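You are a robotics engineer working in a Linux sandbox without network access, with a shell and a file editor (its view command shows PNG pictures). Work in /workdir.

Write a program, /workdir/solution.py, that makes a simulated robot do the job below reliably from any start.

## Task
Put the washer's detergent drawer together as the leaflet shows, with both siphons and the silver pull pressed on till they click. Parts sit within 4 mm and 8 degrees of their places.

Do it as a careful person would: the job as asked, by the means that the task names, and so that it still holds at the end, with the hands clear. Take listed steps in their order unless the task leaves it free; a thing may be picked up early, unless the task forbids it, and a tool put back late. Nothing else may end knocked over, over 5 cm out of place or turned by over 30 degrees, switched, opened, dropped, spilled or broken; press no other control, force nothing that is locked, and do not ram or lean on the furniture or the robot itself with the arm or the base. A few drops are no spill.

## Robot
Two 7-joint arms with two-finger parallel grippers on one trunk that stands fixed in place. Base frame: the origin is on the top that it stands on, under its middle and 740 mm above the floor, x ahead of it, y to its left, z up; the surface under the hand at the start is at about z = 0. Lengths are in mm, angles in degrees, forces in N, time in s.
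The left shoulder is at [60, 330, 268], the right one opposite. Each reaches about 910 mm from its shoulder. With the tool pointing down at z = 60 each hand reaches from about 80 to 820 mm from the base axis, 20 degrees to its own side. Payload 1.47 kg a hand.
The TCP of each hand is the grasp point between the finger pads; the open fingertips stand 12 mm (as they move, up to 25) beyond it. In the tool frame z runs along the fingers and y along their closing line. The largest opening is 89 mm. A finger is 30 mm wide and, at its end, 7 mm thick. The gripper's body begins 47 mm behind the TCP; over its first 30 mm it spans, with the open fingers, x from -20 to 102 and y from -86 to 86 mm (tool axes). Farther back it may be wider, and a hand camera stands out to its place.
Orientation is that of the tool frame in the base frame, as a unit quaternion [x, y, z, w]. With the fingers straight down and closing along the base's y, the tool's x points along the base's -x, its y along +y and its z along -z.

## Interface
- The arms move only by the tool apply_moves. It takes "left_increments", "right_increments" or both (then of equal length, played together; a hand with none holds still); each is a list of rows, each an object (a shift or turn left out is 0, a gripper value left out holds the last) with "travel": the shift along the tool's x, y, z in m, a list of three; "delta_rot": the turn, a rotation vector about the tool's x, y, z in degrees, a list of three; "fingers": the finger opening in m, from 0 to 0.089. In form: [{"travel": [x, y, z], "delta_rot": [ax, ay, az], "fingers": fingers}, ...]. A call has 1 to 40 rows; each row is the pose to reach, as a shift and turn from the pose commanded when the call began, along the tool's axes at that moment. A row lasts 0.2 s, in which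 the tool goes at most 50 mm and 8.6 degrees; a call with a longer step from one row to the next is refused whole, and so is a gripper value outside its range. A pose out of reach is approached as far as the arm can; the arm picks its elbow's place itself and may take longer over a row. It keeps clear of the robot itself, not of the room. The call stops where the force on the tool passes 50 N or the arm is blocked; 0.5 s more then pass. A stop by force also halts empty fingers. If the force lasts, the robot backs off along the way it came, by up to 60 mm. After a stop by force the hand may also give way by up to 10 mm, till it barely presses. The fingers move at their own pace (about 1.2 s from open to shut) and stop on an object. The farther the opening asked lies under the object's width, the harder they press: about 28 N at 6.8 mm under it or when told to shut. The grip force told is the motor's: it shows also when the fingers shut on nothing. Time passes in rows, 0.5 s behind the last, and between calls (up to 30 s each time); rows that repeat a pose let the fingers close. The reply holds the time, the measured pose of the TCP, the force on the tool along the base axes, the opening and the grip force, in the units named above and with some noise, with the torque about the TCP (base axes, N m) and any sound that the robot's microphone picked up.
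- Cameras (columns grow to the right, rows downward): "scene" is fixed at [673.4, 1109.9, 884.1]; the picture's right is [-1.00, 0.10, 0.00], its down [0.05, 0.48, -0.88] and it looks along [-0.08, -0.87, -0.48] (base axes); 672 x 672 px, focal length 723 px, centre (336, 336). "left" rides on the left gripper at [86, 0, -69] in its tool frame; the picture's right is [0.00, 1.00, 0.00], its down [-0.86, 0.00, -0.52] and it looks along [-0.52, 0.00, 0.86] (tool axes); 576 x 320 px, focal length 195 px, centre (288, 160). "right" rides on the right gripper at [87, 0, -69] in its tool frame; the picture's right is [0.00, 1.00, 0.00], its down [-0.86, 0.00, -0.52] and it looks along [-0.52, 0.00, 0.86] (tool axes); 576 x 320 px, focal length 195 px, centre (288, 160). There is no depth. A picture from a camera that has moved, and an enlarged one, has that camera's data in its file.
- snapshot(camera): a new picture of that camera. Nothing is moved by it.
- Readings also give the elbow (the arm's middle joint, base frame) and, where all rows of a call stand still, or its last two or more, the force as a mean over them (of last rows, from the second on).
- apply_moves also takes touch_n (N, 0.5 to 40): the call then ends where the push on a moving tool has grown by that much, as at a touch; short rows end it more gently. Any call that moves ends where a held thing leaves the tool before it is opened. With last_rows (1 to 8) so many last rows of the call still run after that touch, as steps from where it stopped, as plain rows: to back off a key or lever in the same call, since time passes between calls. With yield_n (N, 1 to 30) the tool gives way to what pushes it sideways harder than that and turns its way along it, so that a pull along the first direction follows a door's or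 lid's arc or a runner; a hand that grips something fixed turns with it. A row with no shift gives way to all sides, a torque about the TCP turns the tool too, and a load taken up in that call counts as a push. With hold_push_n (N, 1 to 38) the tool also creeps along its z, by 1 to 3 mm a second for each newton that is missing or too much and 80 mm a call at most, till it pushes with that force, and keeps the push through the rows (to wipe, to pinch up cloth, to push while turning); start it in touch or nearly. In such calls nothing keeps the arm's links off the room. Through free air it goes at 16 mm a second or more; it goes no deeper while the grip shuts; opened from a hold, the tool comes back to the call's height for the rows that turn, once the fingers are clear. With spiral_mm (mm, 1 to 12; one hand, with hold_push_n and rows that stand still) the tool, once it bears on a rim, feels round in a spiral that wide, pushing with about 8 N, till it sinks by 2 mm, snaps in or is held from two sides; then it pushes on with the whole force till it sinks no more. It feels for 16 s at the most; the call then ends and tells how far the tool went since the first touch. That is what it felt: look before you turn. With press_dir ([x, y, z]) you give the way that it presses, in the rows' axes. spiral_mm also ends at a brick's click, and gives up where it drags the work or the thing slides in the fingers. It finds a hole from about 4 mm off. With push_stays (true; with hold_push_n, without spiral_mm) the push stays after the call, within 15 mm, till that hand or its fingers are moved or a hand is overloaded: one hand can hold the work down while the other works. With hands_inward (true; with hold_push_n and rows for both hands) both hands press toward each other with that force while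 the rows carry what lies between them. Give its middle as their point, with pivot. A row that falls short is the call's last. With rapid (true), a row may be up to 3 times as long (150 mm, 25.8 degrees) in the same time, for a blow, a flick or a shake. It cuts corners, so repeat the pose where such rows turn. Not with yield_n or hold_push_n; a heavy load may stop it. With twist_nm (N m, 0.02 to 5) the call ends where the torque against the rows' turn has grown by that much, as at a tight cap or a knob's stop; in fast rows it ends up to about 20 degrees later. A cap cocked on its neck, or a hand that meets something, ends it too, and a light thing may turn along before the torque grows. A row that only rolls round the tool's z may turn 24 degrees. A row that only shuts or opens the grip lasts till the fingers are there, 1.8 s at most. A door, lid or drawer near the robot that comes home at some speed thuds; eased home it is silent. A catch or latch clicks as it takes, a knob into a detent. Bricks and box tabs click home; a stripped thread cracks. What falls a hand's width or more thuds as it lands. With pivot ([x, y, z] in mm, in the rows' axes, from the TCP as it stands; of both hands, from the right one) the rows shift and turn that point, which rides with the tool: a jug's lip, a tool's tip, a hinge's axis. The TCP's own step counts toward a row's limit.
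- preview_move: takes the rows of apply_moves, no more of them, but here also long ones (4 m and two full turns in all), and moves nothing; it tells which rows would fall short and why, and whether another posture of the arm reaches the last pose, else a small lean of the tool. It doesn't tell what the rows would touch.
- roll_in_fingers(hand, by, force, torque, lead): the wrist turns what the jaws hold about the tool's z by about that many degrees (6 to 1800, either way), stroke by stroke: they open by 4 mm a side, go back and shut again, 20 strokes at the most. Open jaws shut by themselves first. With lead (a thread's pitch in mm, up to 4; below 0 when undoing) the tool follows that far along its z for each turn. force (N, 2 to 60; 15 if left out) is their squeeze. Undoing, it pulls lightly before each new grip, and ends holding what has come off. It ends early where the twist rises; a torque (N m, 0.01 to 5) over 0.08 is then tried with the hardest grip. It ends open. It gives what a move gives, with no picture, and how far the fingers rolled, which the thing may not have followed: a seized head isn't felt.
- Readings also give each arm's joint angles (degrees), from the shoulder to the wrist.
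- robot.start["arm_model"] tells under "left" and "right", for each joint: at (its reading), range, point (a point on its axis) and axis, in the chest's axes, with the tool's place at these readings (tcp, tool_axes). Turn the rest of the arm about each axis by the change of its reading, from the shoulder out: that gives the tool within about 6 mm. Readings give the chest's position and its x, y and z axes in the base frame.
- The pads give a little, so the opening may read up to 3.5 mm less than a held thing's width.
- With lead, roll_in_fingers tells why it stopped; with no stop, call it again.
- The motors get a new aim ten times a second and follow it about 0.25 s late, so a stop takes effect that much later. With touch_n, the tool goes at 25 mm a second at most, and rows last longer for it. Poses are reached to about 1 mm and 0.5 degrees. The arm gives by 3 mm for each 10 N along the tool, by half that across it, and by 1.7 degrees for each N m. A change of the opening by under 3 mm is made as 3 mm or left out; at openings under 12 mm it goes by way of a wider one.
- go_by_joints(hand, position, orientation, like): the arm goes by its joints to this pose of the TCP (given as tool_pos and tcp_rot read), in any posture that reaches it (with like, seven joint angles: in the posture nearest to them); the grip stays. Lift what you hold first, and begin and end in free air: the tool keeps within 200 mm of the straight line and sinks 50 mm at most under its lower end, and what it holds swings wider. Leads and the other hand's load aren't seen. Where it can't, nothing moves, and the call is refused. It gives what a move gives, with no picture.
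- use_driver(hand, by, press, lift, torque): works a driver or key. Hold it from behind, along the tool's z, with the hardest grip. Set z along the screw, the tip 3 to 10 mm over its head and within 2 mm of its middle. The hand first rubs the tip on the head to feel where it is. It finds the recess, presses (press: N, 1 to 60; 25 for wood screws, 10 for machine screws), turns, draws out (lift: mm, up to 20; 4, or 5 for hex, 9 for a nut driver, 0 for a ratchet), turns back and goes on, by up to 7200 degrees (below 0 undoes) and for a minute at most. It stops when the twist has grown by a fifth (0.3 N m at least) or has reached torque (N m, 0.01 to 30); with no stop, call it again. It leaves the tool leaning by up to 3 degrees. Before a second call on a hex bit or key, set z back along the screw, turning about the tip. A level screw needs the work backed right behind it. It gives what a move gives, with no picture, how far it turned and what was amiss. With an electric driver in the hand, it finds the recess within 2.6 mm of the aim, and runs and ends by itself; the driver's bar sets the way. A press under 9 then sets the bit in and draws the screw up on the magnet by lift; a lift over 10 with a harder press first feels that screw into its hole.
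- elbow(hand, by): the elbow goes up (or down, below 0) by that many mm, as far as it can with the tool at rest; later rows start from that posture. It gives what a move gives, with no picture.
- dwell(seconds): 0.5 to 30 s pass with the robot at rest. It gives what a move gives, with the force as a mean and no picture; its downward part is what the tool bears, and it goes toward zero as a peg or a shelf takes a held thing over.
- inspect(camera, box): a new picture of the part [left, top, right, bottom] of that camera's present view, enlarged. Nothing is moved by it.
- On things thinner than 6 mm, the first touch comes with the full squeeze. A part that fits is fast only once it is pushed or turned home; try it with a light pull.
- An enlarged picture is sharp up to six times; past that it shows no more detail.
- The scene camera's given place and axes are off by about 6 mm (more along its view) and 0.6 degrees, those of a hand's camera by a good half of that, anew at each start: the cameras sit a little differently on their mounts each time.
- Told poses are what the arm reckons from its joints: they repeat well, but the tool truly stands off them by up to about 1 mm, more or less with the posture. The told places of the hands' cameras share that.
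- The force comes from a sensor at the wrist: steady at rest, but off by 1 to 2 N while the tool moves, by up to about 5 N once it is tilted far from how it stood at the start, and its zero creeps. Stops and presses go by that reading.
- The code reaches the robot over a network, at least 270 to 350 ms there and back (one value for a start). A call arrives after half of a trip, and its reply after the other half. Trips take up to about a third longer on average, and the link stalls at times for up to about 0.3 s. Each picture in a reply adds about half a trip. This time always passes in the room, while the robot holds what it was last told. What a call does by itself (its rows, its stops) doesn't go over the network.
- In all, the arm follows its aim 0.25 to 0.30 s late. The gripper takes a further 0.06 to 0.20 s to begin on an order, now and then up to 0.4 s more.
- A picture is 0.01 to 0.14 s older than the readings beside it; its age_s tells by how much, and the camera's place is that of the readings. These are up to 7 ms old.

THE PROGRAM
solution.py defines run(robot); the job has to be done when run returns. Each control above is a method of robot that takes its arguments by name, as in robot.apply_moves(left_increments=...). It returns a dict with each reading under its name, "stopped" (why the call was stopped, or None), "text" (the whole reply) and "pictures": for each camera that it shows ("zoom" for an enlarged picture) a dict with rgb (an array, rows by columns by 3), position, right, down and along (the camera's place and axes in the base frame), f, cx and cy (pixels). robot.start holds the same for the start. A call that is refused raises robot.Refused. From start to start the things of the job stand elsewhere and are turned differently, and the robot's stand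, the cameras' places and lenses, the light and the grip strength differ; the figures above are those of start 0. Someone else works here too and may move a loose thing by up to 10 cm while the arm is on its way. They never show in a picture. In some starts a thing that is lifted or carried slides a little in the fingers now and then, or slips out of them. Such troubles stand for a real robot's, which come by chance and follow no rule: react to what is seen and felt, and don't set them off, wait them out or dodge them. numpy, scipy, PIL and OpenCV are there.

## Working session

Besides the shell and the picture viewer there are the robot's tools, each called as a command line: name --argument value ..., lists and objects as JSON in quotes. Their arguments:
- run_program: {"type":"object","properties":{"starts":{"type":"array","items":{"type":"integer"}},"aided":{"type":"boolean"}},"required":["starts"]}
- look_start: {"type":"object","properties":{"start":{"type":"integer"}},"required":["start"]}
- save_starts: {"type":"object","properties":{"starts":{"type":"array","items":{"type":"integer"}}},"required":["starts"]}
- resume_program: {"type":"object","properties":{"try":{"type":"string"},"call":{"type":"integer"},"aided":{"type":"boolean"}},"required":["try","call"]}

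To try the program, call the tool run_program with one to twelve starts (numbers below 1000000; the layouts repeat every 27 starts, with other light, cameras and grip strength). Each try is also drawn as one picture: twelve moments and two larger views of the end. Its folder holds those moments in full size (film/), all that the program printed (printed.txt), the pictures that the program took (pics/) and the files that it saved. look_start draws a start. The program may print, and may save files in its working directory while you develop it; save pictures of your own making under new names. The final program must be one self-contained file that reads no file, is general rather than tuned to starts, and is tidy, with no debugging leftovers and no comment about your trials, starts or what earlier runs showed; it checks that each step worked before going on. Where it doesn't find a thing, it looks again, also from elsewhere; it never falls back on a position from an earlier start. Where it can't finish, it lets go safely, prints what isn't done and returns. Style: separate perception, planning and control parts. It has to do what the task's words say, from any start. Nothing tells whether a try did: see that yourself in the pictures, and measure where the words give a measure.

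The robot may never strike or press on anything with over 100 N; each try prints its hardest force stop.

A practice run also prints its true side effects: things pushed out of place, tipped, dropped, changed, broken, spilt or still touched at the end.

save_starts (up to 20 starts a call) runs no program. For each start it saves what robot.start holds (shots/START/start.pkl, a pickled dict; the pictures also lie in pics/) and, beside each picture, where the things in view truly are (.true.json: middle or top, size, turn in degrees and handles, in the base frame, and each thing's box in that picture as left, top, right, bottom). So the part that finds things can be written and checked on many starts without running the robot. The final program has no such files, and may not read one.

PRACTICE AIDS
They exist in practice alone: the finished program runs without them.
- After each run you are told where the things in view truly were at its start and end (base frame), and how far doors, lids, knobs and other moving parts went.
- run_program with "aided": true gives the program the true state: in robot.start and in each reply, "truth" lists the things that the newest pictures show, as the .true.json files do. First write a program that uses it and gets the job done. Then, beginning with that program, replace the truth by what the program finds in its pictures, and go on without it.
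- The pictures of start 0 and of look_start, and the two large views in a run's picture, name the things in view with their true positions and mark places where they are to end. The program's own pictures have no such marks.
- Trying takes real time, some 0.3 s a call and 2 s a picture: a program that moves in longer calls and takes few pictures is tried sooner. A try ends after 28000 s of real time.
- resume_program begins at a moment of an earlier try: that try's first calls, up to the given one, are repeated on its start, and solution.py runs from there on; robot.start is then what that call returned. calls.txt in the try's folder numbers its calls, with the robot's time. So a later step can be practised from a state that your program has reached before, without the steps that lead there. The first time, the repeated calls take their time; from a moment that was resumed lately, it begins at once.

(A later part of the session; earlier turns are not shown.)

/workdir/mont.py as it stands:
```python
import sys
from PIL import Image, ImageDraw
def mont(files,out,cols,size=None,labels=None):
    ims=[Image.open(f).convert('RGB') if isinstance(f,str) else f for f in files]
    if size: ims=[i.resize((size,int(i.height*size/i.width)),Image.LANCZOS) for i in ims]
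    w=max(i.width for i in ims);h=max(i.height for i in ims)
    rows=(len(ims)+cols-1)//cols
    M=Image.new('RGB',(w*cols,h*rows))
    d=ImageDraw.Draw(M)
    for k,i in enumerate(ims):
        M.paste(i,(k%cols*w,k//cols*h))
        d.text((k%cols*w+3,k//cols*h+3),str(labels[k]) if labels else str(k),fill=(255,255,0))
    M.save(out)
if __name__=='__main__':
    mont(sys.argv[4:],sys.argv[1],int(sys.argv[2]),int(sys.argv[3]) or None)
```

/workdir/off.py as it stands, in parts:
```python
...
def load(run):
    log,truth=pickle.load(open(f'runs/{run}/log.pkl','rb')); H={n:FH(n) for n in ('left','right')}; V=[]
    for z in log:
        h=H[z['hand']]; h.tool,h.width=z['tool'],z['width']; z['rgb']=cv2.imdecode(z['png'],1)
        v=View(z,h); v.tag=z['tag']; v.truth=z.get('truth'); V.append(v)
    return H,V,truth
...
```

```bash
cd /workdir; cat src/vision.py
```

```text
# ======================================================================================================================
# Perception
# ======================================================================================================================
FAINT_EDGE = 0.04
MOUNT_PLAY = (5, 5, 5, 0.5, 0.5, 0.5)
# Hue, its spread, and the saturations at which a colour begins and is full.
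HUES = {"pink": (20, 20, 0.08, 0.2), "purple": (68, 18, 0.1, 0.25), "blue": (138, 22, 0.15, 0.3),
        "teal": (190, 16, 0.15, 0.3), "green": (232, 16, 0.15, 0.35), "yellow": (277, 9, 0.25, 0.5),
        "orange": (298, 12, 0.45, 0.75), "wood": (300, 20, 0.08, 0.18)}


def _ramp(value, zero, one):
    return np.clip((value - zero) / (one - zero), 0, 1)


class View:
    """A picture from a hand's camera, whose told place is corrected by that hand's `mount`."""

    def __init__(self, picture, hand):
        self.hand, self.tool, self.width = hand, hand.tool, hand.width
        self.f, self.centre = picture["f"], np.array([picture["cx"], picture["cy"]]) - 0.5
        axes = np.array([picture["right"], picture["down"], picture["along"]]).T
        self.told = pose(picture["position"], Rotation.from_matrix(axes).as_matrix())
        self.rgb, self.size = picture["rgb"], np.array(picture["rgb"].shape[1::-1])
        self._masked_with = self._clear = None

    @property
    def camera(self):
        return self.told @ self.hand.mount

    def project(self, points):
        q = apply(inverse(self.camera), points)
        return self.centre + self.f * q[..., :2] / np.maximum(q[..., 2:], 8)

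    def grain(self, point):
        """The size of a pixel at this point."""
        return max(apply(inverse(self.camera), point)[2], 40) / self.f

    def silhouette(self, solids, at, margin):
        mask = np.zeros(self.size[::-1], np.uint8)
        for solid in solids:
            corners = np.clip(self.project(apply(at, solid.skin(400.0))), -9000, 9000)
            hull = cv2.convexHull(corners.round().astype(np.int32))
            cv2.fillConvexPoly(mask, hull, 1)
            cv2.polylines(mask, [hull], True, 1, 1 + 2 * int(margin))
        return mask > 0

    @property
    def clear(self):
        """Where the gripper doesn't cover the picture."""
        if self._masked_with is not self.hand.mount:
            solids = finger_solids(self.width)[:6] + finger_links(self.width)
            self._masked_with, self._clear = self.hand.mount, ~self.silhouette(solids, self.tool, 2 + self.f / 100)
        return self._clear

    def tones(self):
        return np.log(cv2.GaussianBlur(self.rgb.astype(np.float32), (0, 0), 0.8) + 20)

    def chroma(self):
        """Red and blue against green."""
        return self.tones[..., ::2] - self.tones[..., 1:2]

    def likeness(self, colour):
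        """How well each pixel has a colour, from 0 to 1."""
        red, blue = cv2.split(self.chroma() - self.hand.white)
        saturation, hue = cv2.cartToPolar(red, blue, angleInDegrees=True)
        if colour in HUES:
            middle, spread, faint, full = HUES[colour]
            return _ramp(np.abs((hue - middle + 180) % 360 - 180), 1.5 * spread, spread) * _ramp(saturation, faint, full)
        light = self.tones[..., 1] - np.percentile(self.tones[::4, ::4, 1], 60)
        if colour == "dark":
            return _ramp(light, -0.3, -0.9) * _ramp(saturation, 0.6, 0.3)
        return _ramp(saturation, 0.28, 0.14) * _ramp(light, -0.6, 0.3)

    def grain_lines(self):
        """Each pixel's edge as a vector of twice its angle, so that clutter cancels out in a blur."""
        gx, gy = (cv2.Sobel(self.tones, cv2.CV_32F, *order, scale=1 / 8) for order in ((1, 0), (0, 1)))
        xx, yy, xy = (cv2.transform(a * b, np.ones((1, 3))) for a, b in ((gx, gx), (gy, gy), (gx, gy)))
        return np.dstack([xx - yy, 2 * xy]) / (xx + yy + (2 * FAINT_EDGE) ** 2)[..., None]

    def open_at(self, pixels):
        inside = ((pixels > 2) & (pixels < self.size - 3)).all(axis=-1)
        x, y = np.clip(pixels.round(), 0, self.size - 1).astype(int).T
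        return inside & self.clear[y, x]


def _sample(image, pixels):
    return cv2.remap(image, pixels.astype(np.float32), None, cv2.INTER_LINEAR, borderMode=cv2.BORDER_REPLICATE)


@dataclass
class Match:
    """Points on a thing's edges, the picture's normals to them, and how far off and how plain the picture's edges are."""
    view: View
    points: np.ndarray
    normals: np.ndarray
    offsets: np.ndarray
    strengths: np.ndarray
    outline: np.ndarray


def match_edges(view, shape, at, reach, others):
    """Looks for the picture's edges within about `reach` mm of those that the shape would show at this pose."""
    eye = view.camera[:3, 3]
    points, tangents, outward, outline, _ = shape.visible_edges(apply(inverse(at), eye))
    keep = view.open_at(view.project(apply(at, points)))
    for other in others:
        if keep.any():
            local = inverse(other.pose)
            keep[keep] = ~other.shape.pierced(apply(local, eye), apply(local @ at, points[keep]))
    if not keep.any():
        return None
    points, tangents, outward = apply(at, points[keep]), tangents[keep] @ at[:3, :3].T, outward[keep] @ at[:3, :3].T
    pixels = view.project(points)
    along = unit(view.project(points + 0.1 * tangents) - pixels)
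    normals = along[:, ::-1] * (1, -1)
    normals *= np.sign(((view.project(points + 0.1 * outward) - pixels) * normals).sum(1))[:, None]
    sigma = max(reach / view.grain(points.mean(axis=0)), 1.0)
    steps = np.arange(-int(2.5 * sigma + 3), int(2.5 * sigma + 3) + 1)
    lines = pixels[:, None] + steps[:, None] * normals[:, None]
    profiles = sum(_sample(view.tones, lines + k * along[:, None]) for k in (-2.5, 0, 2.5)) / 3
    slope, steps = np.linalg.norm(profiles[:, 2:] - profiles[:, :-2], axis=2) / 2, steps[1:-1]
    peaks = np.zeros_like(slope)
    peaks[:, 1:-1] = slope[:, 1:-1] * ((slope[:, 1:-1] >= slope[:, 2:]) & (slope[:, 1:-1] > slope[:, :-2]))
    plain = peaks ** 2 / (peaks ** 2 + FAINT_EDGE ** 2)
    best = np.clip((np.sqrt(plain * peaks / (peaks + 0.2)) * np.exp(-0.5 * (steps / sigma) ** 2)).argmax(axis=1), 1, len(steps) - 2)
    rows = np.arange(len(best))
    a, b, c = (slope[rows, best + k] for k in (-1, 0, 1))
    offsets = steps[best] + np.clip(0.5 * (a - c) / np.minimum(a - 2 * b + c, -1e-6), -1, 1)
    return Match(view, points, normals, offsets, plain[rows, best], outline[keep])


def _jacobians(match, pivot):
    """How the edge points move along their normals (in pixels) with a twist of the thing, and of the camera."""
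    camera = match.view.camera
    q = apply(inverse(camera), match.points)
    n = match.normals
    g = np.c_[n, -(n * q[:, :2]).sum(1) / q[:, 2]] * match.view.f / q[:, 2:]
    world = g @ camera[:3, :3].T
    return np.c_[world, np.radians(cross(match.points - pivot, world))], -np.c_[g, np.radians(cross(q, g))]


def _solve(jacobian, offsets, weights, noise, stiffness, pull):
    """The step that best explains the offsets, with little heed to those far off, against a Gaussian prior."""
    step = np.zeros(len(pull))
    for _ in range(5):
        heed = weights / (1 + ((offsets - jacobian @ step) / noise) ** 2) ** 2 / noise ** 2
        step = np.linalg.solve(jacobian.T @ (jacobian * heed[:, None]) + stiffness,
                               jacobian.T @ (heed * offsets) + stiffness @ pull)
    return step


def fit(shape, guess, views, play, reaches, others=(), axes=np.eye(3), hands=()):
    """Moves a shape from a guessed pose onto the pictures' edges, and corrects the mounts of `hands` along with it.

    `play` tells how far the guess may be off, in shifts and turns along `axes`.
    """
    at, centre = guess, pose(shape.middle)
    frame = np.kron(np.eye(2), axes)
    stiffness = np.diag(np.r_[np.zeros(6), np.tile(1 / np.array(MOUNT_PLAY) ** 2, len(hands))])
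    stiffness[:6, :6] = frame @ np.diag(1 / np.array(play, float) ** 2) @ frame.T
    for reach in reaches:
        matches = [m for m in (match_edges(view, shape, at, reach, others) for view in views) if m]
        if not matches:
            break
        pivot, rows, noise = apply(at, shape.middle), [], []
        for m in matches:
            by_thing, by_camera = _jacobians(m, pivot)
            rows.append(np.hstack([by_thing] + [by_camera * (hand is m.view.hand) for hand in hands]))
            noise.append(np.full(len(by_thing), np.hypot(0.8 * reach / m.view.grain(pivot), 0.7)))
        pull = np.concatenate([twist_between(at @ centre, guess @ centre)]
                              + [twist_between(np.eye(4), inverse(hand.mount)) for hand in hands])
        step = _solve(np.vstack(rows), np.concatenate([m.offsets for m in matches]),
                      0.3 * np.concatenate([m.strengths for m in matches]), np.concatenate(noise), stiffness, pull)
        at = nudged(at @ centre, step[:6]) @ inverse(centre)
        for hand, twist in zip(hands, step[6:].reshape(-1, 6)):
            hand.mount = hand.mount @ nudged(np.eye(4), twist)
    return at


def support(shape, at, views, others=(), reach=0.5):
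    """The share of the shape's edges in view that the pictures bear out, and how many samples were in view."""
    hits, weights = 0.0, 0.0
    for view in views:
        m = match_edges(view, shape, at, reach, others)
        if m:
            sigma = np.hypot(reach / view.grain(m.points.mean(axis=0)), 0.6)
            weight = np.where(m.outline, 1.0, 0.5)
            hits += (weight * m.strengths * np.exp(-0.5 * (m.offsets / sigma) ** 2)).sum()
            weights += weight.sum()
    return hits / (weights + 5), weights


class Probe:
    """Scores many poses of a thing at once, by blurred maps of the pictures' edges and of the thing's colour."""

    def __init__(self, thing, views, others):
        self.thing, self.views, self.maps = thing, views, {}
        shape = thing.shape
        seen = np.zeros(len(shape.edges))
        for rest, (a, b) in itertools.product(thing.rests, ((0, 0.1), (1, 0.3), (-1, -0.3), (0.3, -1), (-0.3, 1))):
            seen[shape.visible_edges(shape.middle + 900 * rest.T @ (0.7 * a, 0.7 * b, 1))[4]] += 1
        rng = np.random.default_rng(0)
        e = shape.edges[np.argsort(rng.random(len(seen)) ** (1 / (seen + 1e-6)))[-int(70 + shape.radius):]]
        tangents, n1, n2, self.sides = e[:, 3:6], e[:, 6:9], e[:, 9:12], e[:, 13].astype(np.float32)
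        points = e[:, :3] + 0.7 * e[:, 12:13] * (n1 + n2) * (self.sides == 0)[:, None]
        bulge = ((shape.skin @ unit(n1 + n2).T).max(axis=0) - (points * unit(n1 + n2)).sum(1))
        self.on_hull = ((bulge < 4) | (self.sides != 0)).astype(np.float32)
        self.limbs = (e[:, 12] * self.sides).astype(np.float32)
        self.points = np.c_[points, np.ones(len(e))].T.astype(np.float32)
        self.lines = np.c_[cross(points, tangents), tangents].T.astype(np.float32)
        self.faces = [np.c_[n, -(n * points).sum(1)].T.astype(np.float32) for n in (n1, n2, cross(n1 + n2, tangents))]
        body = shape.skin[rng.choice(len(shape.skin), 24)]
        self.body = np.c_[shape.middle + 0.9 * (body - shape.middle), np.ones(24)].T.astype(np.float32)
        self.layers = []
        for view in views:
            free = view.clear.copy()
            for other in others:
                free &= ~view.silhouette(other.shape.solids, other.pose, 1)
            layers = np.dstack([view.grain_lines(), view.likeness(thing.colour), np.ones(free.shape, np.float32)])
            self.layers.append(layers * free[..., None])

    def _blurred(self, k, sigma):
        """Edge vectors with the colour's gradient; colour with openness; and the maps' shrinkage."""
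        sigma = 1.3 ** round(np.log(max(sigma, 1.0)) / np.log(1.3))
        if (k, sigma) not in self.maps:
            shrink = 2 ** int(np.clip(np.log2(sigma / 1.5), 0, 4))
            small = cv2.resize(self.layers[k], None, fx=1 / shrink, fy=1 / shrink, interpolation=cv2.INTER_AREA)
            small = cv2.GaussianBlur(small, (0, 0), sigma / shrink)
            lines = small[..., :2] * max(1.0, 0.7 * sigma)
            lines /= np.maximum(np.linalg.norm(lines, axis=2, keepdims=True), 1)
            colour = small[..., 2] / np.maximum(small[..., 3], 0.05)
            slope = [-2.5 * sigma / shrink * g * small[..., 3] for g in np.gradient(colour)[::-1]]
            self.maps[k, sigma] = np.dstack([lines] + slope).astype(np.float32), small[..., 2:].copy(), shrink
        return self.maps[k, sigma]

    def _pixels(self, view, q, shrink):
        scale = view.f / shrink / np.maximum(q[:, 2], 30)
        cx, cy = ((view.centre + 0.5) / shrink - 0.5).tolist()
        return q[:, 0] * scale + cx, q[:, 1] * scale + cy, scale

    def _view_sums(self, k, poses, blur):
        view = self.views[k]
        local = (inverse(view.camera) @ poses)[:, :3].astype(np.float32)
        rot, shift = local[..., :3], local[..., 3]
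        lines, colours, shrink = self._blurred(k, blur * view.f / max(np.median(shift[:, 2]), 60))
        x, y, scale = self._pixels(view, (local.reshape(-1, 4) @ self.points).reshape(len(poses), 3, -1), shrink)
        skew = cross(shift[:, None], rot.transpose(0, 2, 1)).transpose(0, 2, 1)
        nx, ny = (np.c_[rot[:, i], skew[:, i]] @ self.lines for i in (0, 1))
        norm = 1 / (np.hypot(nx, ny) + 1e-3)
        nx, ny = nx * norm, ny * norm
        eye = np.c_[-np.einsum("nij,ni->nj", rot, shift), np.ones(len(poses), np.float32)]
        f1, f2, outward = (eye @ face for face in self.faces)
        limb = self.sides != 0
        x, y = x + nx * self.limbs * scale, y + ny * self.limbs * scale
        found = cv2.remap(lines, x, y, cv2.INTER_LINEAR)
        free = cv2.remap(colours, x, y, cv2.INTER_LINEAR)[..., 1]
        shown, rim = limb | (f1 > 0) | (f2 > 0), (limb | (f1 * f2 < 0)) * self.on_hull
        agree = (found[..., 0] * (nx * nx - ny * ny) + found[..., 1] * 2 * nx * ny) * shown
        contrast = (found[..., 2] * nx + found[..., 3] * ny) * np.where(limb, self.sides, np.sign(outward)) * rim
        x, y, _ = self._pixels(view, (local.reshape(-1, 4) @ self.body).reshape(len(poses), 3, -1), shrink)
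        fill = cv2.remap(colours, x, y, cv2.INTER_LINEAR)
        return np.array([[a.mean(axis=1) for a in sums] for sums in (
            (agree, contrast, fill[..., 0]), (free * shown + 0.07, free * rim + 0.03, fill[..., 1] + 0.1))])

    def scores(self, poses, blur):
        sums = np.zeros((2, 3, len(poses)))
        middles = poses[:, :3, :3] @ self.thing.shape.middle + poses[:, :3, 3]
        for k, view in enumerate(self.views):
            beyond = (np.abs(view.project(middles) - view.size / 2) - view.size / 2).max(axis=1)
            shown = np.flatnonzero(beyond < 0.5 * self.thing.shape.radius * view.f / 300)
            for rows in np.array_split(shown, len(shown) // 1500 + 1) if len(shown) else ():
                sums[..., rows] += self._view_sums(k, poses[rows], blur)
        heed = (0.8, 0.1, 0.1) if self.thing.colour == "silver" else (0.45, 0.3, 0.25)
        return heed @ (sums[0] / (sums[1] + np.array([0.3, 0.12, 0.5])[:, None]))

    def interest(self, points):
        """How much of the thing's colour, with edges to it, shows around each point."""
        total, seen = np.zeros(len(points)), np.full(len(points), 0.5)
        for view, layers in zip(self.views, self.layers):
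            near = cv2.dilate(layers[..., 2].copy(), np.ones((3, 3), np.uint8))
            marks = np.dstack([np.hypot(layers[..., 0], layers[..., 1]) * near, layers[..., 3]])
            pixels = view.project(points)
            inside = view.open_at(pixels)
            if inside.any():
                size = 3 + int(1.6 * self.thing.shape.radius / view.grain(points[inside].mean(axis=0)))
                x, y = pixels[inside].astype(int).T
                marks = cv2.blur(marks, (size, size))[y, x]
                total[inside] += marks[:, 0]
                seen[inside] += marks[:, 1]
        return total / seen

    def climb(self, poses, blur, freedoms):
        """One step uphill for each pose, in those of its shifts and turns that are free."""
        middle, rows = self.thing.shape.middle, np.arange(len(poses))
        stride = 0.6 * blur * np.repeat([1, np.degrees(1.4 / self.thing.shape.radius)], 3)

        def moved(steps):
            twists = steps * stride
            out = np.repeat(poses[:, None], steps.shape[1], axis=1)
            spins = Rotation.from_rotvec(twists[..., 3:].reshape(-1, 3), degrees=True).as_matrix()
            out[..., :3, :3] = spins.reshape(len(poses), -1, 3, 3) @ out[..., :3, :3]
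            out[..., :3, 3] += twists[..., :3] + (poses[:, None, :3, :3] - out[..., :3, :3]) @ middle
            return out, self.scores(out.reshape(-1, 4, 4), blur).reshape(len(poses), -1)

        axes = np.eye(6)[list(freedoms)]
        near, near_scores = moved(np.tile(np.vstack([axes, -axes]), (len(poses), 1, 1)))
        uphill = unit((near_scores[:, :len(axes)] - near_scores[:, len(axes):]) @ axes)
        far, far_scores = moved(uphill[:, None] * np.array([0, 0.5, 1.2, 2.2])[:, None])
        scores = np.c_[near_scores, far_scores]
        best = scores.argmax(axis=1)
        return np.concatenate([near, far], axis=1)[rows, best], scores[rows, best]


def _distinct(thing, poses, scores, apart, count):
    """The best poses that differ from each other in place or turn."""
    order = np.argsort(-scores)[:4000]
    poses, kept = poses[order], []
    middles = poses[:, :3, :3] @ thing.shape.middle + poses[:, :3, 3]
    while len(poses) and len(kept) < count:
        kept.append(poses[0])
        axis, roll = poses[:, :3, 2] @ poses[0, :3, 2], poses[:, :3, 0] @ poses[0, :3, 0]
        roll = roll if thing.twins == 1 else np.abs(roll) if thing.twins == 2 else axis
        other = (np.linalg.norm(middles - middles[0], axis=1) > apart) | (np.minimum(axis, roll) < 0.92)
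        poses, middles = poses[other], middles[other]
    return np.array(kept)


def search(thing, views, centre, radius, known, floors=(5,)):
    """The pose of a thing within `radius` of `centre` that the pictures bear out best, and its support."""
    shape, loose = thing.shape, isinstance(thing, Part)
    lookalikes = [t for t in known if t.name == "leaflet" or {t.colour, thing.colour} <= {"white", "silver"}]
    probe = Probe(thing, views, lookalikes)
    blur = float(np.clip(shape.radius / 7, 4, 14))
    span = np.arange(-radius, radius + 1, 1.4 * blur)
    cells = np.array([(x, y, z) for x in span for y in span for z in floors if np.hypot(x, y) <= radius])
    cells[:, :2] += centre[:2]
    interest = probe.interest(cells + shape.middle[2] * Z)
    cells = cells[np.argsort(-interest)[:min(2500, max(1, (interest >= 0.4 * interest.max()).sum()))]]
    starts, scores = [], []
    for rest in thing.rests:
        sweep = 360 / thing.twins if abs(rest[2, 2]) > 0.99 else 360
        lift = ((shape.middle - shape.skin) @ rest[2]).max()
        for yaw in np.arange(0, sweep, np.degrees(1.4 * blur / shape.radius)):
            poses = np.tile(pose(rot=turn(Z, yaw) @ rest), (len(cells), 1, 1))
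            poses[:, :3, 3] = cells + lift * Z - poses[0, :3, :3] @ shape.middle
            starts.append(poses)
    starts = np.concatenate(starts)
    poses = _distinct(thing, starts, probe.scores(starts, blur), 2.2 * blur, 48)
    for shrink, count in ((1, 48), (0.7, 32), (0.5, 20), (0.35, 12), (0.22, 6)):
        for _ in range(3):
            poses, scores = probe.climb(poses, shrink * blur, range(6) if loose else (0, 1, 5))
        poses = _distinct(thing, poses, scores, blur, count)
    play = (8, 8, 8, 12, 12, 12) if loose else (8, 8, 0.3, 0.1, 0.1, 5)
    results = []
    for guess in poses:
        at = fit(shape, guess, views, play, (2, 1.4, 1, 0.7, 0.5), known)
        results.append((at, support(shape, at, views, known)[0], probe.scores(at[None], 1.5)[0]))
    DEBUG[:] = results
    return max(results, key=lambda r: r[1] + r[2])[:2]
DEBUG = []
```

```bash
cd /workdir; cat src/kin.py src/room.py src/hand.py
```

```text
def _spin(axis, angles):
    """Rotation matrices about the y (1) or z (2) axis for an array of angles in radians."""
    i, j = (axis + 1) % 3, (axis + 2) % 3
    out = np.zeros(np.shape(angles) + (3, 3))
    out[..., axis, axis] = 1
    out[..., i, i] = out[..., j, j] = np.cos(angles)
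    out[..., j, i] = np.sin(angles)
    out[..., i, j] = -out[..., j, i]
    return out


class Arm:
    """Kinematics of one arm, whose joints turn about z, y, z, y, z, y, z when it stands straight up."""

    def __init__(self, model, chest):
        points, axes = np.array(model["point"] + [model["tcp"]]), unit(model["axis"])
        tool = np.array(model["tool_axes"]).T
        for j, reading in enumerate(model["at"]):
            undo = turn(axes[j], -reading)
            points[j + 1:] = (points[j + 1:] - points[j]) @ undo.T + points[j]
            axes[j + 1:], tool = axes[j + 1:] @ undo.T, undo @ tool
        self.signs, self.tool = np.round(axes.sum(axis=1)), np.round(tool)
        self.shoulder = points[0] + chest
        self.upper, self.fore, self.hand = points[3] - points[0], points[4] - points[3], points[7] - points[4]
        self.limits = np.array(model["range"]).T

    def forward(self, postures):
        """Tool poses and the centres of the balls that wrap the links, for an array of postures."""
        q = np.radians(postures) * self.signs
        r3 = _spin(2, q[..., 0]) @ _spin(1, q[..., 1]) @ _spin(2, q[..., 2])
        r4 = r3 @ _spin(1, q[..., 3])
        r6 = r4 @ _spin(2, q[..., 4]) @ _spin(1, q[..., 5])
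        elbow = self.shoulder + r3 @ self.upper
        wrist = elbow + r4 @ self.fore
        tools = np.tile(np.eye(4), q.shape[:-1] + (1, 1))
        tools[..., :3, :3], tools[..., :3, 3] = r6 @ _spin(2, q[..., 6]) @ self.tool, wrist + r6 @ self.hand
        balls = [self.shoulder + (elbow - self.shoulder) * s for s in (0.3, 0.65, 1)]
        balls += [wrist - r4[..., 2] * back for back in (280, 210, 140, 70, 0)]
        balls += [tools[..., :3, 3] - tools[..., :3, 2] * back for back in (260, 205, 140, 85)]
        return tools, np.stack(balls, axis=-2)

    BALL_RADII = np.array([80, 80, 85, 65, 62, 60, 60, 68, 60, 52, 58, 58])

    def inverse(self, tool, spare=6.0):
        """All postures (sampled over the last joint) that reach a tool pose and keep `spare` off the joints' ends."""
        q7 = np.radians(np.arange(-174, 175, 3.0))
        r6 = tool[:3, :3] @ self.tool.T @ _spin(2, -q7)
        wrist = tool[:3, 3] - self.shoulder - r6 @ self.hand
        a, b = np.linalg.norm(self.upper), np.linalg.norm(self.fore)
        found = []
        with np.errstate(invalid="ignore"):
            bend = np.arccos(((wrist ** 2).sum(1) - a * a - b * b) / (2 * a * b))
            q4 = bend + np.arctan2(*self.upper[::2]) - np.arctan2(*self.fore[::2])
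            w4 = _spin(1, -q4) @ self.upper + self.fore
            w6 = np.einsum("nji,nj->ni", r6, wrist)
            for branch, flip in itertools.product((-1, 1), repeat=2):
                q6 = branch * np.arccos(w4[:, 2] / np.hypot(w6[:, 0], w6[:, 2])) - np.arctan2(w6[:, 0], w6[:, 2])
                u = np.einsum("nij,nj->ni", _spin(1, q6), w6)
                q5 = np.arctan2(0, w4[:, 0]) - np.arctan2(u[:, 1], u[:, 0])
                r3 = r6 @ _spin(1, -q6) @ _spin(2, -q5) @ _spin(1, -q4)
                q1 = np.arctan2(flip * r3[:, 1, 2], flip * r3[:, 0, 2])
                q3 = np.arctan2(flip * r3[:, 2, 1], -flip * r3[:, 2, 0])
                found.append(np.c_[q1, flip * np.arccos(r3[:, 2, 2]), q3, q4, q5, q6, q7])
            q = (np.degrees(np.vstack(found)) * self.signs + 180) % 360 - 180
            return q[((q > self.limits[0] + spare) & (q < self.limits[1] - spare)).all(axis=1)]


class Terrain:
    """A height map of things, which are thereby solid down to the table, and copies of it widened by margins."""
    MARGINS = (0, 1, 2, 3, 5, 8, 12, 18, 26)
    CORNER, SIZE = np.array([-150, -800]), np.array([1200, 1600])

    def __init__(self, things):
        top = np.zeros(self.SIZE, np.float32)
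        for thing in things:
            for solid in thing.shape.solids:
                self._draw(top, solid, thing.pose)
        self.maps = {0: top}
        for inner, outer in zip(self.MARGINS, self.MARGINS[1:]):
            disc = cv2.getStructuringElement(cv2.MORPH_ELLIPSE, (2 * (outer - inner) + 1,) * 2)
            self.maps[outer] = cv2.dilate(self.maps[inner], disc)

    def _draw(self, top, solid, at):
        cells = self._cells(apply(at, solid.skin(400.0)))
        low, high = np.maximum(np.min(cells, axis=1) - 2, 0), np.minimum(np.max(cells, axis=1) + 3, self.SIZE)
        x, y = np.ogrid[low[0]:high[0], low[1]:high[1]]
        normals, offsets = solid.planes()
        normals = normals @ at[:3, :3].T
        above, below = np.inf, -np.inf
        for normal, offset in zip(normals, offsets + normals @ at[:3, 3]):
            room = offset - normal[0] * (x + self.CORNER[0]) - normal[1] * (y + self.CORNER[1])
            if normal[2] >= 0:
                above = np.minimum(above, room / (normal[2] + 1e-9))
            else:
                below = np.maximum(below, room / normal[2])
        patch = top[low[0]:high[0], low[1]:high[1]]
        np.maximum(patch, np.where(above > below, above, 0), out=patch)

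    def _cells(self, points):
        return tuple(np.clip((points[..., k] - self.CORNER[k] + 0.5).astype(int), 0, self.SIZE[k] - 1) for k in (0, 1))

    def height(self, points, margin=0):
        return self.maps[margin][self._cells(points)]

    def headroom(self, points, margin=0):
        """The least height of the points over what lies within the margin around them."""
        return (points[..., 2] - self.height(points, margin)).min(axis=-1)

    def leeway(self, points):
        """The widest margin that the points keep sideways, or 0 if they touch something."""
        cells, kept = self._cells(points), 0
        for margin in self.MARGINS[1:6]:
            if (points[:, 2] - self.maps[margin][cells]).min() < 1.5:
                break
            kept = margin
        return kept


class Reach:
    """Where one arm can go among the things, the robot's columns and the other arm."""
    UNDERSIDE = unit([v for v in itertools.product((-1, 0, 1), (-1, 0, 1), (-1, 0)) if any(v)])

    def __init__(self, hand, other, terrain):
        self.hand, self.arm, self.terrain = hand, hand.arm, terrain
        columns = [np.r_[h.arm.shoulder[:2], z] for h in (hand, other) for z in (30, 110, 190, 270)]
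        self.balls = np.vstack([columns, other.arm.forward(other.joints)[1]])
        self.radii = np.r_[np.full(len(columns), 70), Arm.BALL_RADII]

    def links_clear(self, balls):
        skin = balls[:, :9, None] + Arm.BALL_RADII[:9, None, None] * self.UNDERSIDE
        gaps = np.linalg.norm(balls[:, :, None] - self.balls, axis=-1) - Arm.BALL_RADII[:, None] - self.radii
        gaps[:, :5, :4] = np.inf
        return (self.terrain.headroom(skin, 26).min(axis=1) > 15) & (gaps.min(axis=(1, 2)) > 15)

    def off_robot(self, points):
        return (np.linalg.norm(points[..., None, :] - self.balls, axis=-1) > self.radii + 5).all()

    def posture(self, tool, near=None):
        """The best free posture for a tool pose, and its cost: with the elbow up, or else close to `near`."""
        q = self.arm.inverse(tool, 10.0 if near is None else 4.0)
        q = q[(np.abs(q[:, 2]) < 95) & (q[:, 3] > 12) & (q[:, 3] < 160)]
        if not len(q) or not self.off_robot(apply(tool, hand_skin(FULL_OPENING)[::12])):
            return None, np.inf
        balls = self.arm.forward(q)[1]
        if near is None:
            line, elbow = unit(balls[:, 7] - self.arm.shoulder), balls[:, 2] - self.arm.shoulder
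            side = unit(cross(Z, line))
            swivel = np.degrees(np.arctan2((elbow * side).sum(1), (elbow * cross(line, side)).sum(1)))
            cost = (swivel / 20) ** 2 + (q[:, 4] / 110) ** 2 + np.abs(q - self.hand.joints).sum(axis=1) / 300
            cost += (np.clip(np.abs(q[:, 6]) - 140, 0, None) + np.clip(35 - q[:, 3], 0, None)) / 12
        else:
            cost = np.abs(q - near).max(axis=1) / 20
        best = np.argsort(cost)[:30]
        best = best[self.links_clear(balls[best]) & (cost[best] < 5)]
        return (q[best[0]], cost[best[0]]) if len(best) else (None, np.inf)

    def sweep_clear(self, start, end, skin):
        """Whether the arm, and the points that ride with its tool, pass freely from one posture to another."""
        path = np.linspace(start, end, int(np.abs(end - start).max() / 2) + 2)
        tools, balls = self.arm.forward(path)
        points = skin @ tools[:, :3, :3].transpose(0, 2, 1) + tools[:, None, :3, 3]
        return ((self.terrain.headroom(points, 18) > 14).all() and self.links_clear(balls[1:]).all()
                and self.off_robot(points[1:, ::8]))

    def routes(self, goal, posture, skin):
        """Free ways to a tool pose, lowest first: how far to rise, and the postures from there to above the goal."""
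        here, joints = self.hand.tool, self.hand.joints
        for vias in ([], [self.hand.home]):
            for level in (0, 60, 85, 110, 140, 180, 230, 290, 360, 430):
                rise, drop = max(0, level - here[2, 3]), max(0, level - goal[2, 3])
                start, strain = self.posture(shifted(here, rise * Z), joints) if rise else (joints, 0)
                end, stretch = self.posture(shifted(goal, drop * Z), posture)
                stops = [start] + vias + [end]
                if np.isfinite(strain + stretch) and all(self.sweep_clear(a, b, skin) for a, b in zip(stops, stops[1:])):
                    yield rise, stops[1:]


def tool_down(heading, pitch=0.0):
    """The tool pointing down with its camera facing `heading`; a pitch tips the fingers the way that it faces."""
    return turn(Z, heading) @ turn(Y, 180 - pitch)


def plan_view(reach, target, distance, earlier, skin, hiding, variety):
    """A tool pose and posture that show the target from another side than the earlier camera poses did.

    With a `variety` over 0 the camera is to be turned differently as well; below 0 the wrist is spared.
    """
    here, options = reach.hand.tool @ CAMERA, []
    for heading, pitch in itertools.product(range(0, 360, 30), (-30, -15, 0, 15, 30)):
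        rot = tool_down(heading, pitch) @ CAMERA[:3, :3]
        for across, down, extra in itertools.product((-0.6, 0, 0.6), (-0.35, 0), (0, 60, 140)):
            sight = rot @ unit([across, down, 1])
            if sight[2] > -0.66:
                continue
            fresh = min([np.linalg.norm(sight - unit(target - c[:3, 3])) + max(variety, 0) * np.linalg.norm(rot - c[:3, :3])
                         for c in earlier], default=-sight[2])
            score = min(fresh, 0.8 + 3 * max(variety, 0)) + min(variety, 0) * np.linalg.norm(rot - here[:3, :3])
            options.append((score - extra / 250 - abs(pitch) / 400, pose(target - (distance + extra) * sight, rot)))
    for _, camera in sorted(options, key=lambda option: -option[0]):
        tool = camera @ inverse(CAMERA)
        if reach.terrain.headroom(apply(tool, skin), 18) > 22 and not hiding(camera[:3, 3]):
            posture, cost = reach.posture(tool)
            if cost < 4:
                yield tool, posture


# ======================================================================================================================
# Control
# ======================================================================================================================
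class Setback(Exception):
    """A step didn't work out."""


class Hand:
    """One arm with its gripper and camera."""

    def __init__(self, robot, name):
        self.robot, self.name = robot, name
        self.arm = Arm(robot.start["arm_model"][name], np.array(robot.start["chest position"]))
        self.mount = np.eye(4)
        self._note(robot.start)
        self.home = self.joints

    def _note(self, reply):
        self.tool = pose(reply[f"{self.name}_tool_pos"], Rotation.from_quat(reply[f"{self.name}_tcp_rot"]).as_matrix())
        self.joints = np.array(reply[f"{self.name}_joint angles"])
        self.width = reply[f"{self.name}_width"]
        self.force = np.array(reply[f"{self.name}_wrist_force"])
        return reply

    def run(self, twists, opening=None, **options):
        """Plays rows, each a shift and turn from the present pose, along the base's axes."""
        rows = []
        for twist in twists:
            travel, spin = np.reshape(twist, (2, 3)) @ self.tool[:3, :3]
            rows.append({"travel": (travel / 1000).tolist(), "delta_rot": spin.tolist()})
            if opening is not None:
                rows[-1]["fingers"] = float(np.clip(opening, 0, FULL_OPENING)) / 1000
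        return self._note(self.robot.apply_moves(**{f"{self.name}_increments": rows}, **options))

    def slide(self, twist, step=20.0, **options):
        """Goes in a straight line."""
        twist = np.r_[twist, np.zeros(6 - len(twist))]
        count = int(np.clip(np.ceil(max(np.linalg.norm(twist[:3]) / step, np.linalg.norm(twist[3:]) / 5)), 1, 40))
        return self.run([twist * (k + 1) / count for k in range(count)], **options)

    def set_fingers(self, opening):
        return self.run([np.zeros(6)] * 2, opening)

    def swing(self, posture):
        """Goes to a posture by the joints."""
        tool = self.arm.forward(posture)[0]
        return self._note(self.robot.go_by_joints(hand=self.name, position=tool[:3, 3].tolist(), like=posture.tolist(),
                                                  orientation=Rotation.from_matrix(tool[:3, :3]).as_quat().tolist()))
```

```bash
cd /workdir; cat collect_tail.py; cat off.py; cat t8.py
```

```text
import pickle,json,time
class Col:
    def __init__(s,robot):
        s.robot=robot; s.hands={n:Hand(robot,n) for n in ('left','right')}
        s.shell,s.around,s.parts=drawer(); s.log=[]; s.truth={}
        s.tr(robot.start)
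    def tr(s,r):
        for t in r.get('truth') or []: s.truth[t['name']]=t
    def other(s,h): return s.hands['left' if h.name=='right' else 'right']
    def pic(s,h,tag,box=None):
        r=s.robot.snapshot(camera=h.name) if box is None else s.robot.inspect(camera=h.name,box=[int(v) for v in box])
        s.tr(r); z=dict(next(iter(r['pictures'].values())))
        z['png']=cv2.imencode('.png',z.pop('rgb'))[1]; z.update(tag=tag,hand=h.name,width=h.width,tool=h.tool,box=box,truth=dict(s.truth)); s.log.append(z); return z
    def go(s,h,tool,q,reach):
        for rise,stops in reach.routes(tool,q,hand_skin(89)):
            try:
                if rise: h.slide(rise*Z,40)
                for p in stops: r=h.swing(p)
                if r['stopped']: print('stopped',r['stopped'])
                if gap(h.tool,tool)[0]>3: h.slide(twist_between(h.tool,tool),40)
                return True
            except s.robot.Refused as e: print('refused',e); return False
        return False
    def zoom(s,h,c,rad,tag):
        cam=h.tool@CAMERA; q=apply(inverse(cam),c); u=np.array([288,160])+195.4*q[:2]/q[2]; hh=np.clip(rad*195.4/q[2],27,160)
        u=np.clip(u,[1.8*hh,hh],[576-1.8*hh,320-hh])
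        return s.pic(h,tag,[u[0]-1.8*hh,u[1]-hh,u[0]+1.8*hh,u[1]+hh])
    def views(s,h,c,dist,n,variety,rad,tag):
        reach=Reach(h,s.other(h),s.terrain); earlier=[]
        for k in range(n):
            t0=time.time()
            for i,(tool,q) in enumerate(plan_view(reach,np.array(c,float),dist,earlier,hand_skin(89),lambda e:False,variety)):
                if s.go(h,tool,q,reach): break
                if i>5: print('no way',tag); return
            else: print('no view',tag); return
            earlier.append(tool@CAMERA); s.pic(h,f'{tag}:{k}:w'); s.zoom(h,np.array(c,float),rad,f'{tag}:{k}:z')
def run(robot):
    c=Col(robot); empty=Terrain([])
    for h in c.hands.values():
        h.slide((350-h.tool[2,3])*Z,40)
    for h,side in ((c.hands['left'],1),(c.hands['right'],-1)):
        h.home=Reach(h,c.other(h),empty).posture(pose((330,side*450,360),tool_down(180)))[0]; h.swing(h.home)
    for h,side in ((c.hands['left'],1),(c.hands['right'],-1)):
        reach=Reach(h,c.other(h),empty)
        for k,(x,y,z,pt) in enumerate(((620,130,450,-15),(630,380,440,-30))):
            tool=pose((x,side*y,z),tool_down(180,pt)@CAMERA[:3,:3])@inverse(CAMERA); h.swing(reach.posture(tool)[0])
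            c.pic(h,f'survey:{k}:w')
            for a in (0,288):
                for b in (0,160): c.pic(h,f'survey:{k}:t',[a,b,a+288,b+160])
        h.swing(h.home)
    T=c.truth; things=[]
    for n,t in T.items():
        if 'leaflet' in n: c.around[0].pose=pose((*t['centre'][:2],0),turn(Z,t['yaw'])); things.append(c.around[0])
        else:
            sz=np.array(t['size'])/2 if t['tilt']<2 else np.full(3,max(t['size'])/2)
            things.append(Thing(n,Shape([Box((-sz[0],sz[0]),(-sz[1],sz[1]),(0,t['foot_top_z'][1]))]),'',pose=pose((*t['centre'][:2],0),turn(Z,t['yaw']))))
    c.terrain=Terrain(things)
    pickle.dump(dict(T),open('truth0.pkl','wb'))
    odd=T['detergent drawer leaflet']['centre'][0]>350
    for h in c.hands.values():
        c.views(h,T['detergent drawer shell']['centre'],260,4,0.3,150,'shell')
        for n,t in list(T.items()):
            if 'board' in n or 'detergent' in n: continue
            if (h.name=='right') if odd else ((t['centre'][1]>T['detergent drawer shell']['centre'][1])==(h.name=='left')):
                t=c.truth[n]; c.views(h,t['centre'],max(190,max(t['size'])*1.3),3,-0.1,max(t['size'])/2+25,n)
        reach=Reach(h,c.other(h),c.terrain); print('park',c.go(h,h.arm.forward(h.home)[0],h.home,reach))
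    pickle.dump((c.log,c.truth),open('log.pkl','wb'))
import pickle,sys,os,time,glob
import numpy as np
np.set_printoptions(precision=2,suppress=True,linewidth=220)
for f in 'geom parts vision kin room grasp hand'.split():
    if os.path.exists(f'src/{f}.py'): exec(compile(open(f'src/{f}.py').read(),f'src/{f}.py','exec'))
class FakeRobot:
    def __init__(s,n): s.start=pickle.load(open(f'shots/{n}/start.pkl','rb'))
from PIL import Image, ImageDraw
from mont import mont
class FH:
    def __init__(s,n): s.name=n; s.mount=np.eye(4); s.white=np.float32([0.02,-0.07])
def load(run):
    log,truth=pickle.load(open(f'runs/{run}/log.pkl','rb')); H={n:FH(n) for n in ('left','right')}; V=[]
    for z in log:
        h=H[z['hand']]; h.tool,h.width=z['tool'],z['width']; z['rgb']=cv2.imdecode(z['png'],1)
        v=View(z,h); v.tag=z['tag']; v.truth=z.get('truth'); V.append(v)
    return H,V,truth
TN={'shell':'detergent drawer shell','leaflet':'detergent drawer leaflet','front panel':'drawer front panel','silver pull':'silver drawer pull'}
def tn(t): return TN.get(t.name,t.name)
def overlay(v,items,scale=1,mask=True):
    im=v.rgb.copy()
    if mask: im[~v.clear]=im[~v.clear]//2+np.uint8([0,0,100])
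    im=cv2.resize(im,None,fx=scale,fy=scale,interpolation=cv2.INTER_CUBIC)
    for shape,T in items:
        if T is None: continue
        P,t,o,outl,idx=shape.visible_edges(apply(inverse(T),v.camera[:3,3]))
        for u,ol in zip((v.project(apply(T,P))+.5)*scale-.5,outl):
            if abs(u).max()<5000: cv2.circle(im,tuple(int(x) for x in np.round(u*16)),12,(255,0,0) if ol else (0,255,255),-1,cv2.LINE_AA,4)
    return Image.fromarray(im)

def err(t,at,T):
    c=apply(at,t.shape.middle); tr=T[tn(t)]
    tilt=np.degrees(np.arccos(np.clip(at[2,2],-1,1)))
    dy=(yaw_of(at)-tr['yaw']+180/t.twins)%(360/t.twins)-180/t.twins
    return f"d={np.linalg.norm(c-tr['centre']):5.1f} dz={c[2]-tr['centre'][2]:4.1f} tilt {tilt:4.0f}/{tr['tilt']:3.0f} dyaw {dy:5.1f}"
def whiten(H,V,shell):
    for h in H.values():
        h.white=np.median(np.vstack([v.chroma()[v.silhouette(shell.shape.solids,shell.pose,0)&v.clear] for v in V if v.hand is h and v.tag.startswith('shell')]),axis=0)
exec(open('off.py').read())
cal=pickle.load(open('cal13.pkl','rb'))
for s in map(int,sys.argv[1:]):
    H,V,T=load(f'013_start{s}'); shell,around,parts=drawer(); known=[]
    sv=[v for v in V if v.tag.startswith('survey') and v.tag.endswith('w')]
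    for t in [around[0],shell]+around[1:]:
        t0=time.time(); t.pose,sup=search(t,sv,np.array([450,0]),550,known,(0,))
        print(s,f'{t.name:14s}',err(t,t.pose,T),f'sup {sup:.2f}',[(round(float(r[1]),2),round(float(r[2]),2)) for r in DEBUG[:4]],f'{time.time()-t0:.1f}s'); known.append(t)
        if t is shell:
            for h in H.values(): h.mount=cal[s,h.name]
            shell.pose=cal[s,'left','shell']; whiten(H,V,shell)
    for t in parts:
        vs=[v for v in V if v.tag.startswith(tn(t)) and v.tag.endswith('z')]
        t0=time.time(); t.pose,sup=search(t,vs,np.array(T[tn(t)]['centre'])+[6,-9,0],25,known)
        print(s,f'{t.name:14s}',err(t,t.pose,T),f'sup {sup:.2f}',[(round(float(r[1]),2),round(float(r[2]),2)) for r in DEBUG[:4]],f'{time.time()-t0:.1f}s'); known.append(t)
    pickle.dump({t.name:t.pose for t in known},open(f'poses13_{s}.pkl','wb'))
```

View /workdir/start0/pics/000_scene.png

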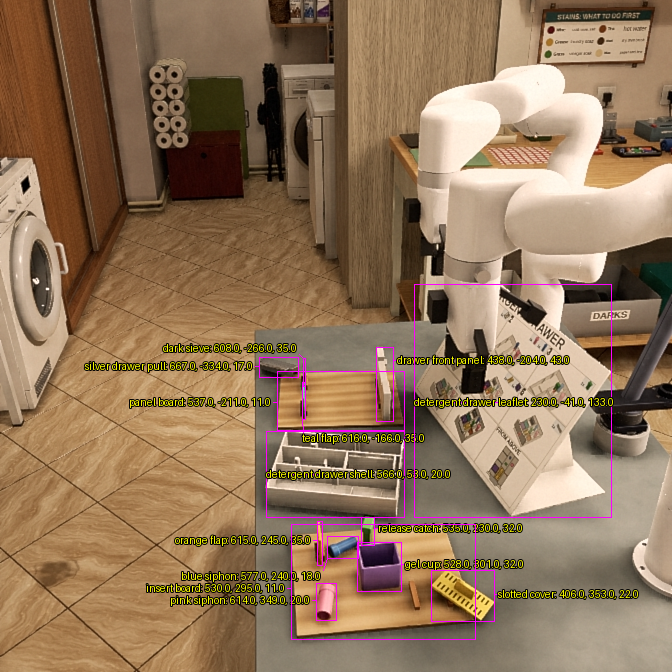

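```bash
cd /workdir; ls pics | head -80; cat tab.py; cat mont.py; python -c "
import json,glob
d=json.load(open(glob.glob('shots/1/pics/*scene*.true.json')[0]))
for t in (d if isinstance(d,list) else d.get('things',d)): print(t)
"
```

```text
leaf_above.png
m.png
m2.png
import json,glob,pickle,collections
T={}
for s in range(30):
    d={}
    for c in ['scene','left','right']:
        for t in json.load(open(f'shots/{s}/pics/000_{c}.true.json'))['things']:
            d[t['name']]=t
    T[s]=d
names=sorted({n for d in T.values() for n in d})
print(names)
for n in names:
    print(n)
    for s in range(28):
        t=T[s].get(n)
        if t: print('  ',s,*[int(v) for v in t['centre']],'|',*[int(v) for v in t['size']],'|',int(t['yaw']),t['tilt'],*[int(v) for v in t['foot_top_z']], {k:v for k,v in t.items() if k not in('name','centre','size','yaw','tilt','foot_top_z','box')} or '')
import sys
from PIL import Image, ImageDraw
def mont(files,out,cols,size=None,labels=None):
    ims=[Image.open(f).convert('RGB') if isinstance(f,str) else f for f in files]
    if size: ims=[i.resize((size,int(i.height*size/i.width)),Image.LANCZOS) for i in ims]
    w=max(i.width for i in ims);h=max(i.height for i in ims)
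    rows=(len(ims)+cols-1)//cols
    M=Image.new('RGB',(w*cols,h*rows))
    d=ImageDraw.Draw(M)
    for k,i in enumerate(ims):
        M.paste(i,(k%cols*w,k//cols*h))
        d.text((k%cols*w+3,k//cols*h+3),str(labels[k]) if labels else str(k),fill=(255,255,0))
    M.save(out)
if __name__=='__main__':
    mont(sys.argv[4:],sys.argv[1],int(sys.argv[2]),int(sys.argv[3]) or None)
{'name': 'detergent drawer shell', 'centre': [542.0, 7.0, 20.0], 'size': [170.0, 230.0, 40.0], 'yaw': 86.0, 'tilt': 0, 'foot_top_z': [0.0, 40.0], 'box': [416, 356, 498, 410]}
{'name': 'teal flap', 'centre': [604.0, -199.0, 35.0], 'size': [62.0, 4.0, 53.0], 'yaw': 92.0, 'tilt': 0, 'foot_top_z': [8.0, 61.0], 'box': [387, 355, 403, 373]}
{'name': 'dark sieve', 'centre': [607.0, -299.0, 35.0], 'size': [62.0, 4.0, 53.0], 'yaw': 92.0, 'tilt': 0, 'foot_top_z': [8.0, 61.0], 'box': [364, 347, 379, 365]}
{'name': 'orange flap', 'centre': [615.0, 195.0, 35.0], 'size': [42.0, 4.0, 53.0], 'yaw': 90.0, 'tilt': 0, 'foot_top_z': [8.0, 61.0], 'box': [499, 397, 517, 418]}
{'name': 'gel cup', 'centre': [481.0, 216.0, 32.0], 'size': [61.0, 50.0, 48.0], 'yaw': -180.0, 'tilt': 0, 'foot_top_z': [8.0, 56.0], 'box': [518, 379, 543, 405]}
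{'name': 'slotted cover', 'centre': [455.0, 295.0, 27.0], 'size': [49.0, 85.0, 22.0], 'yaw': 90.0, 'tilt': 0, 'foot_top_z': [16.0, 38.0], 'box': [547, 392, 572, 411]}
{'name': 'release catch', 'centre': [657.0, 159.0, 32.0], 'size': [26.0, 16.0, 48.0], 'yaw': -53.0, 'tilt': 0, 'foot_top_z': [8.0, 56.0], 'box': [484, 401, 496, 418]}
{'name': 'drawer front panel', 'centre': [432.0, -255.0, 43.0], 'size': [190.0, 22.0, 70.0], 'yaw': 92.0, 'tilt': 0, 'foot_top_z': [8.0, 78.0], 'box': [385, 328, 431, 357]}
{'name': 'blue siphon', 'centre': [671.0, 273.0, 14.0], 'size': [21.0, 21.0, 48.0], 'yaw': -55.0, 'tilt': 75, 'foot_top_z': [-4.0, 33.0], 'box': [520, 426, 537, 441]}
{'name': 'pink siphon', 'centre': [562.0, 166.0, 20.0], 'size': [25.0, 25.0, 48.0], 'yaw': -49.0, 'tilt': 87, 'foot_top_z': [2.0, 37.0], 'box': [498, 393, 507, 403]}
{'name': 'silver drawer pull', 'centre': [507.0, -195.0, 19.0], 'size': [98.0, 32.0, 22.0], 'yaw': -147.0, 'tilt': 0, 'foot_top_z': [8.0, 30.0], 'box': [406, 350, 416, 367]}
{'name': 'insert board', 'centre': [530.0, 245.0, 11.0], 'size': [200.0, 260.0, 22.0], 'yaw': 90.0, 'tilt': 0, 'foot_top_z': [0.0, 22.0], 'box': [483, 381, 581, 447]}
{'name': 'detergent drawer leaflet', 'centre': [212.0, 45.0, 133.0], 'size': [420.0, 193.0, 265.0], 'yaw': 85.0, 'tilt': 0, 'foot_top_z': [0.0, 265.0], 'box': [443, 275, 579, 384]}
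{'name': 'panel board', 'centre': [531.0, -252.0, 11.0], 'size': [210.0, 260.0, 22.0], 'yaw': 92.0, 'tilt': 0, 'foot_top_z': [0.0, 22.0], 'box': [351, 343, 435, 384]}
```

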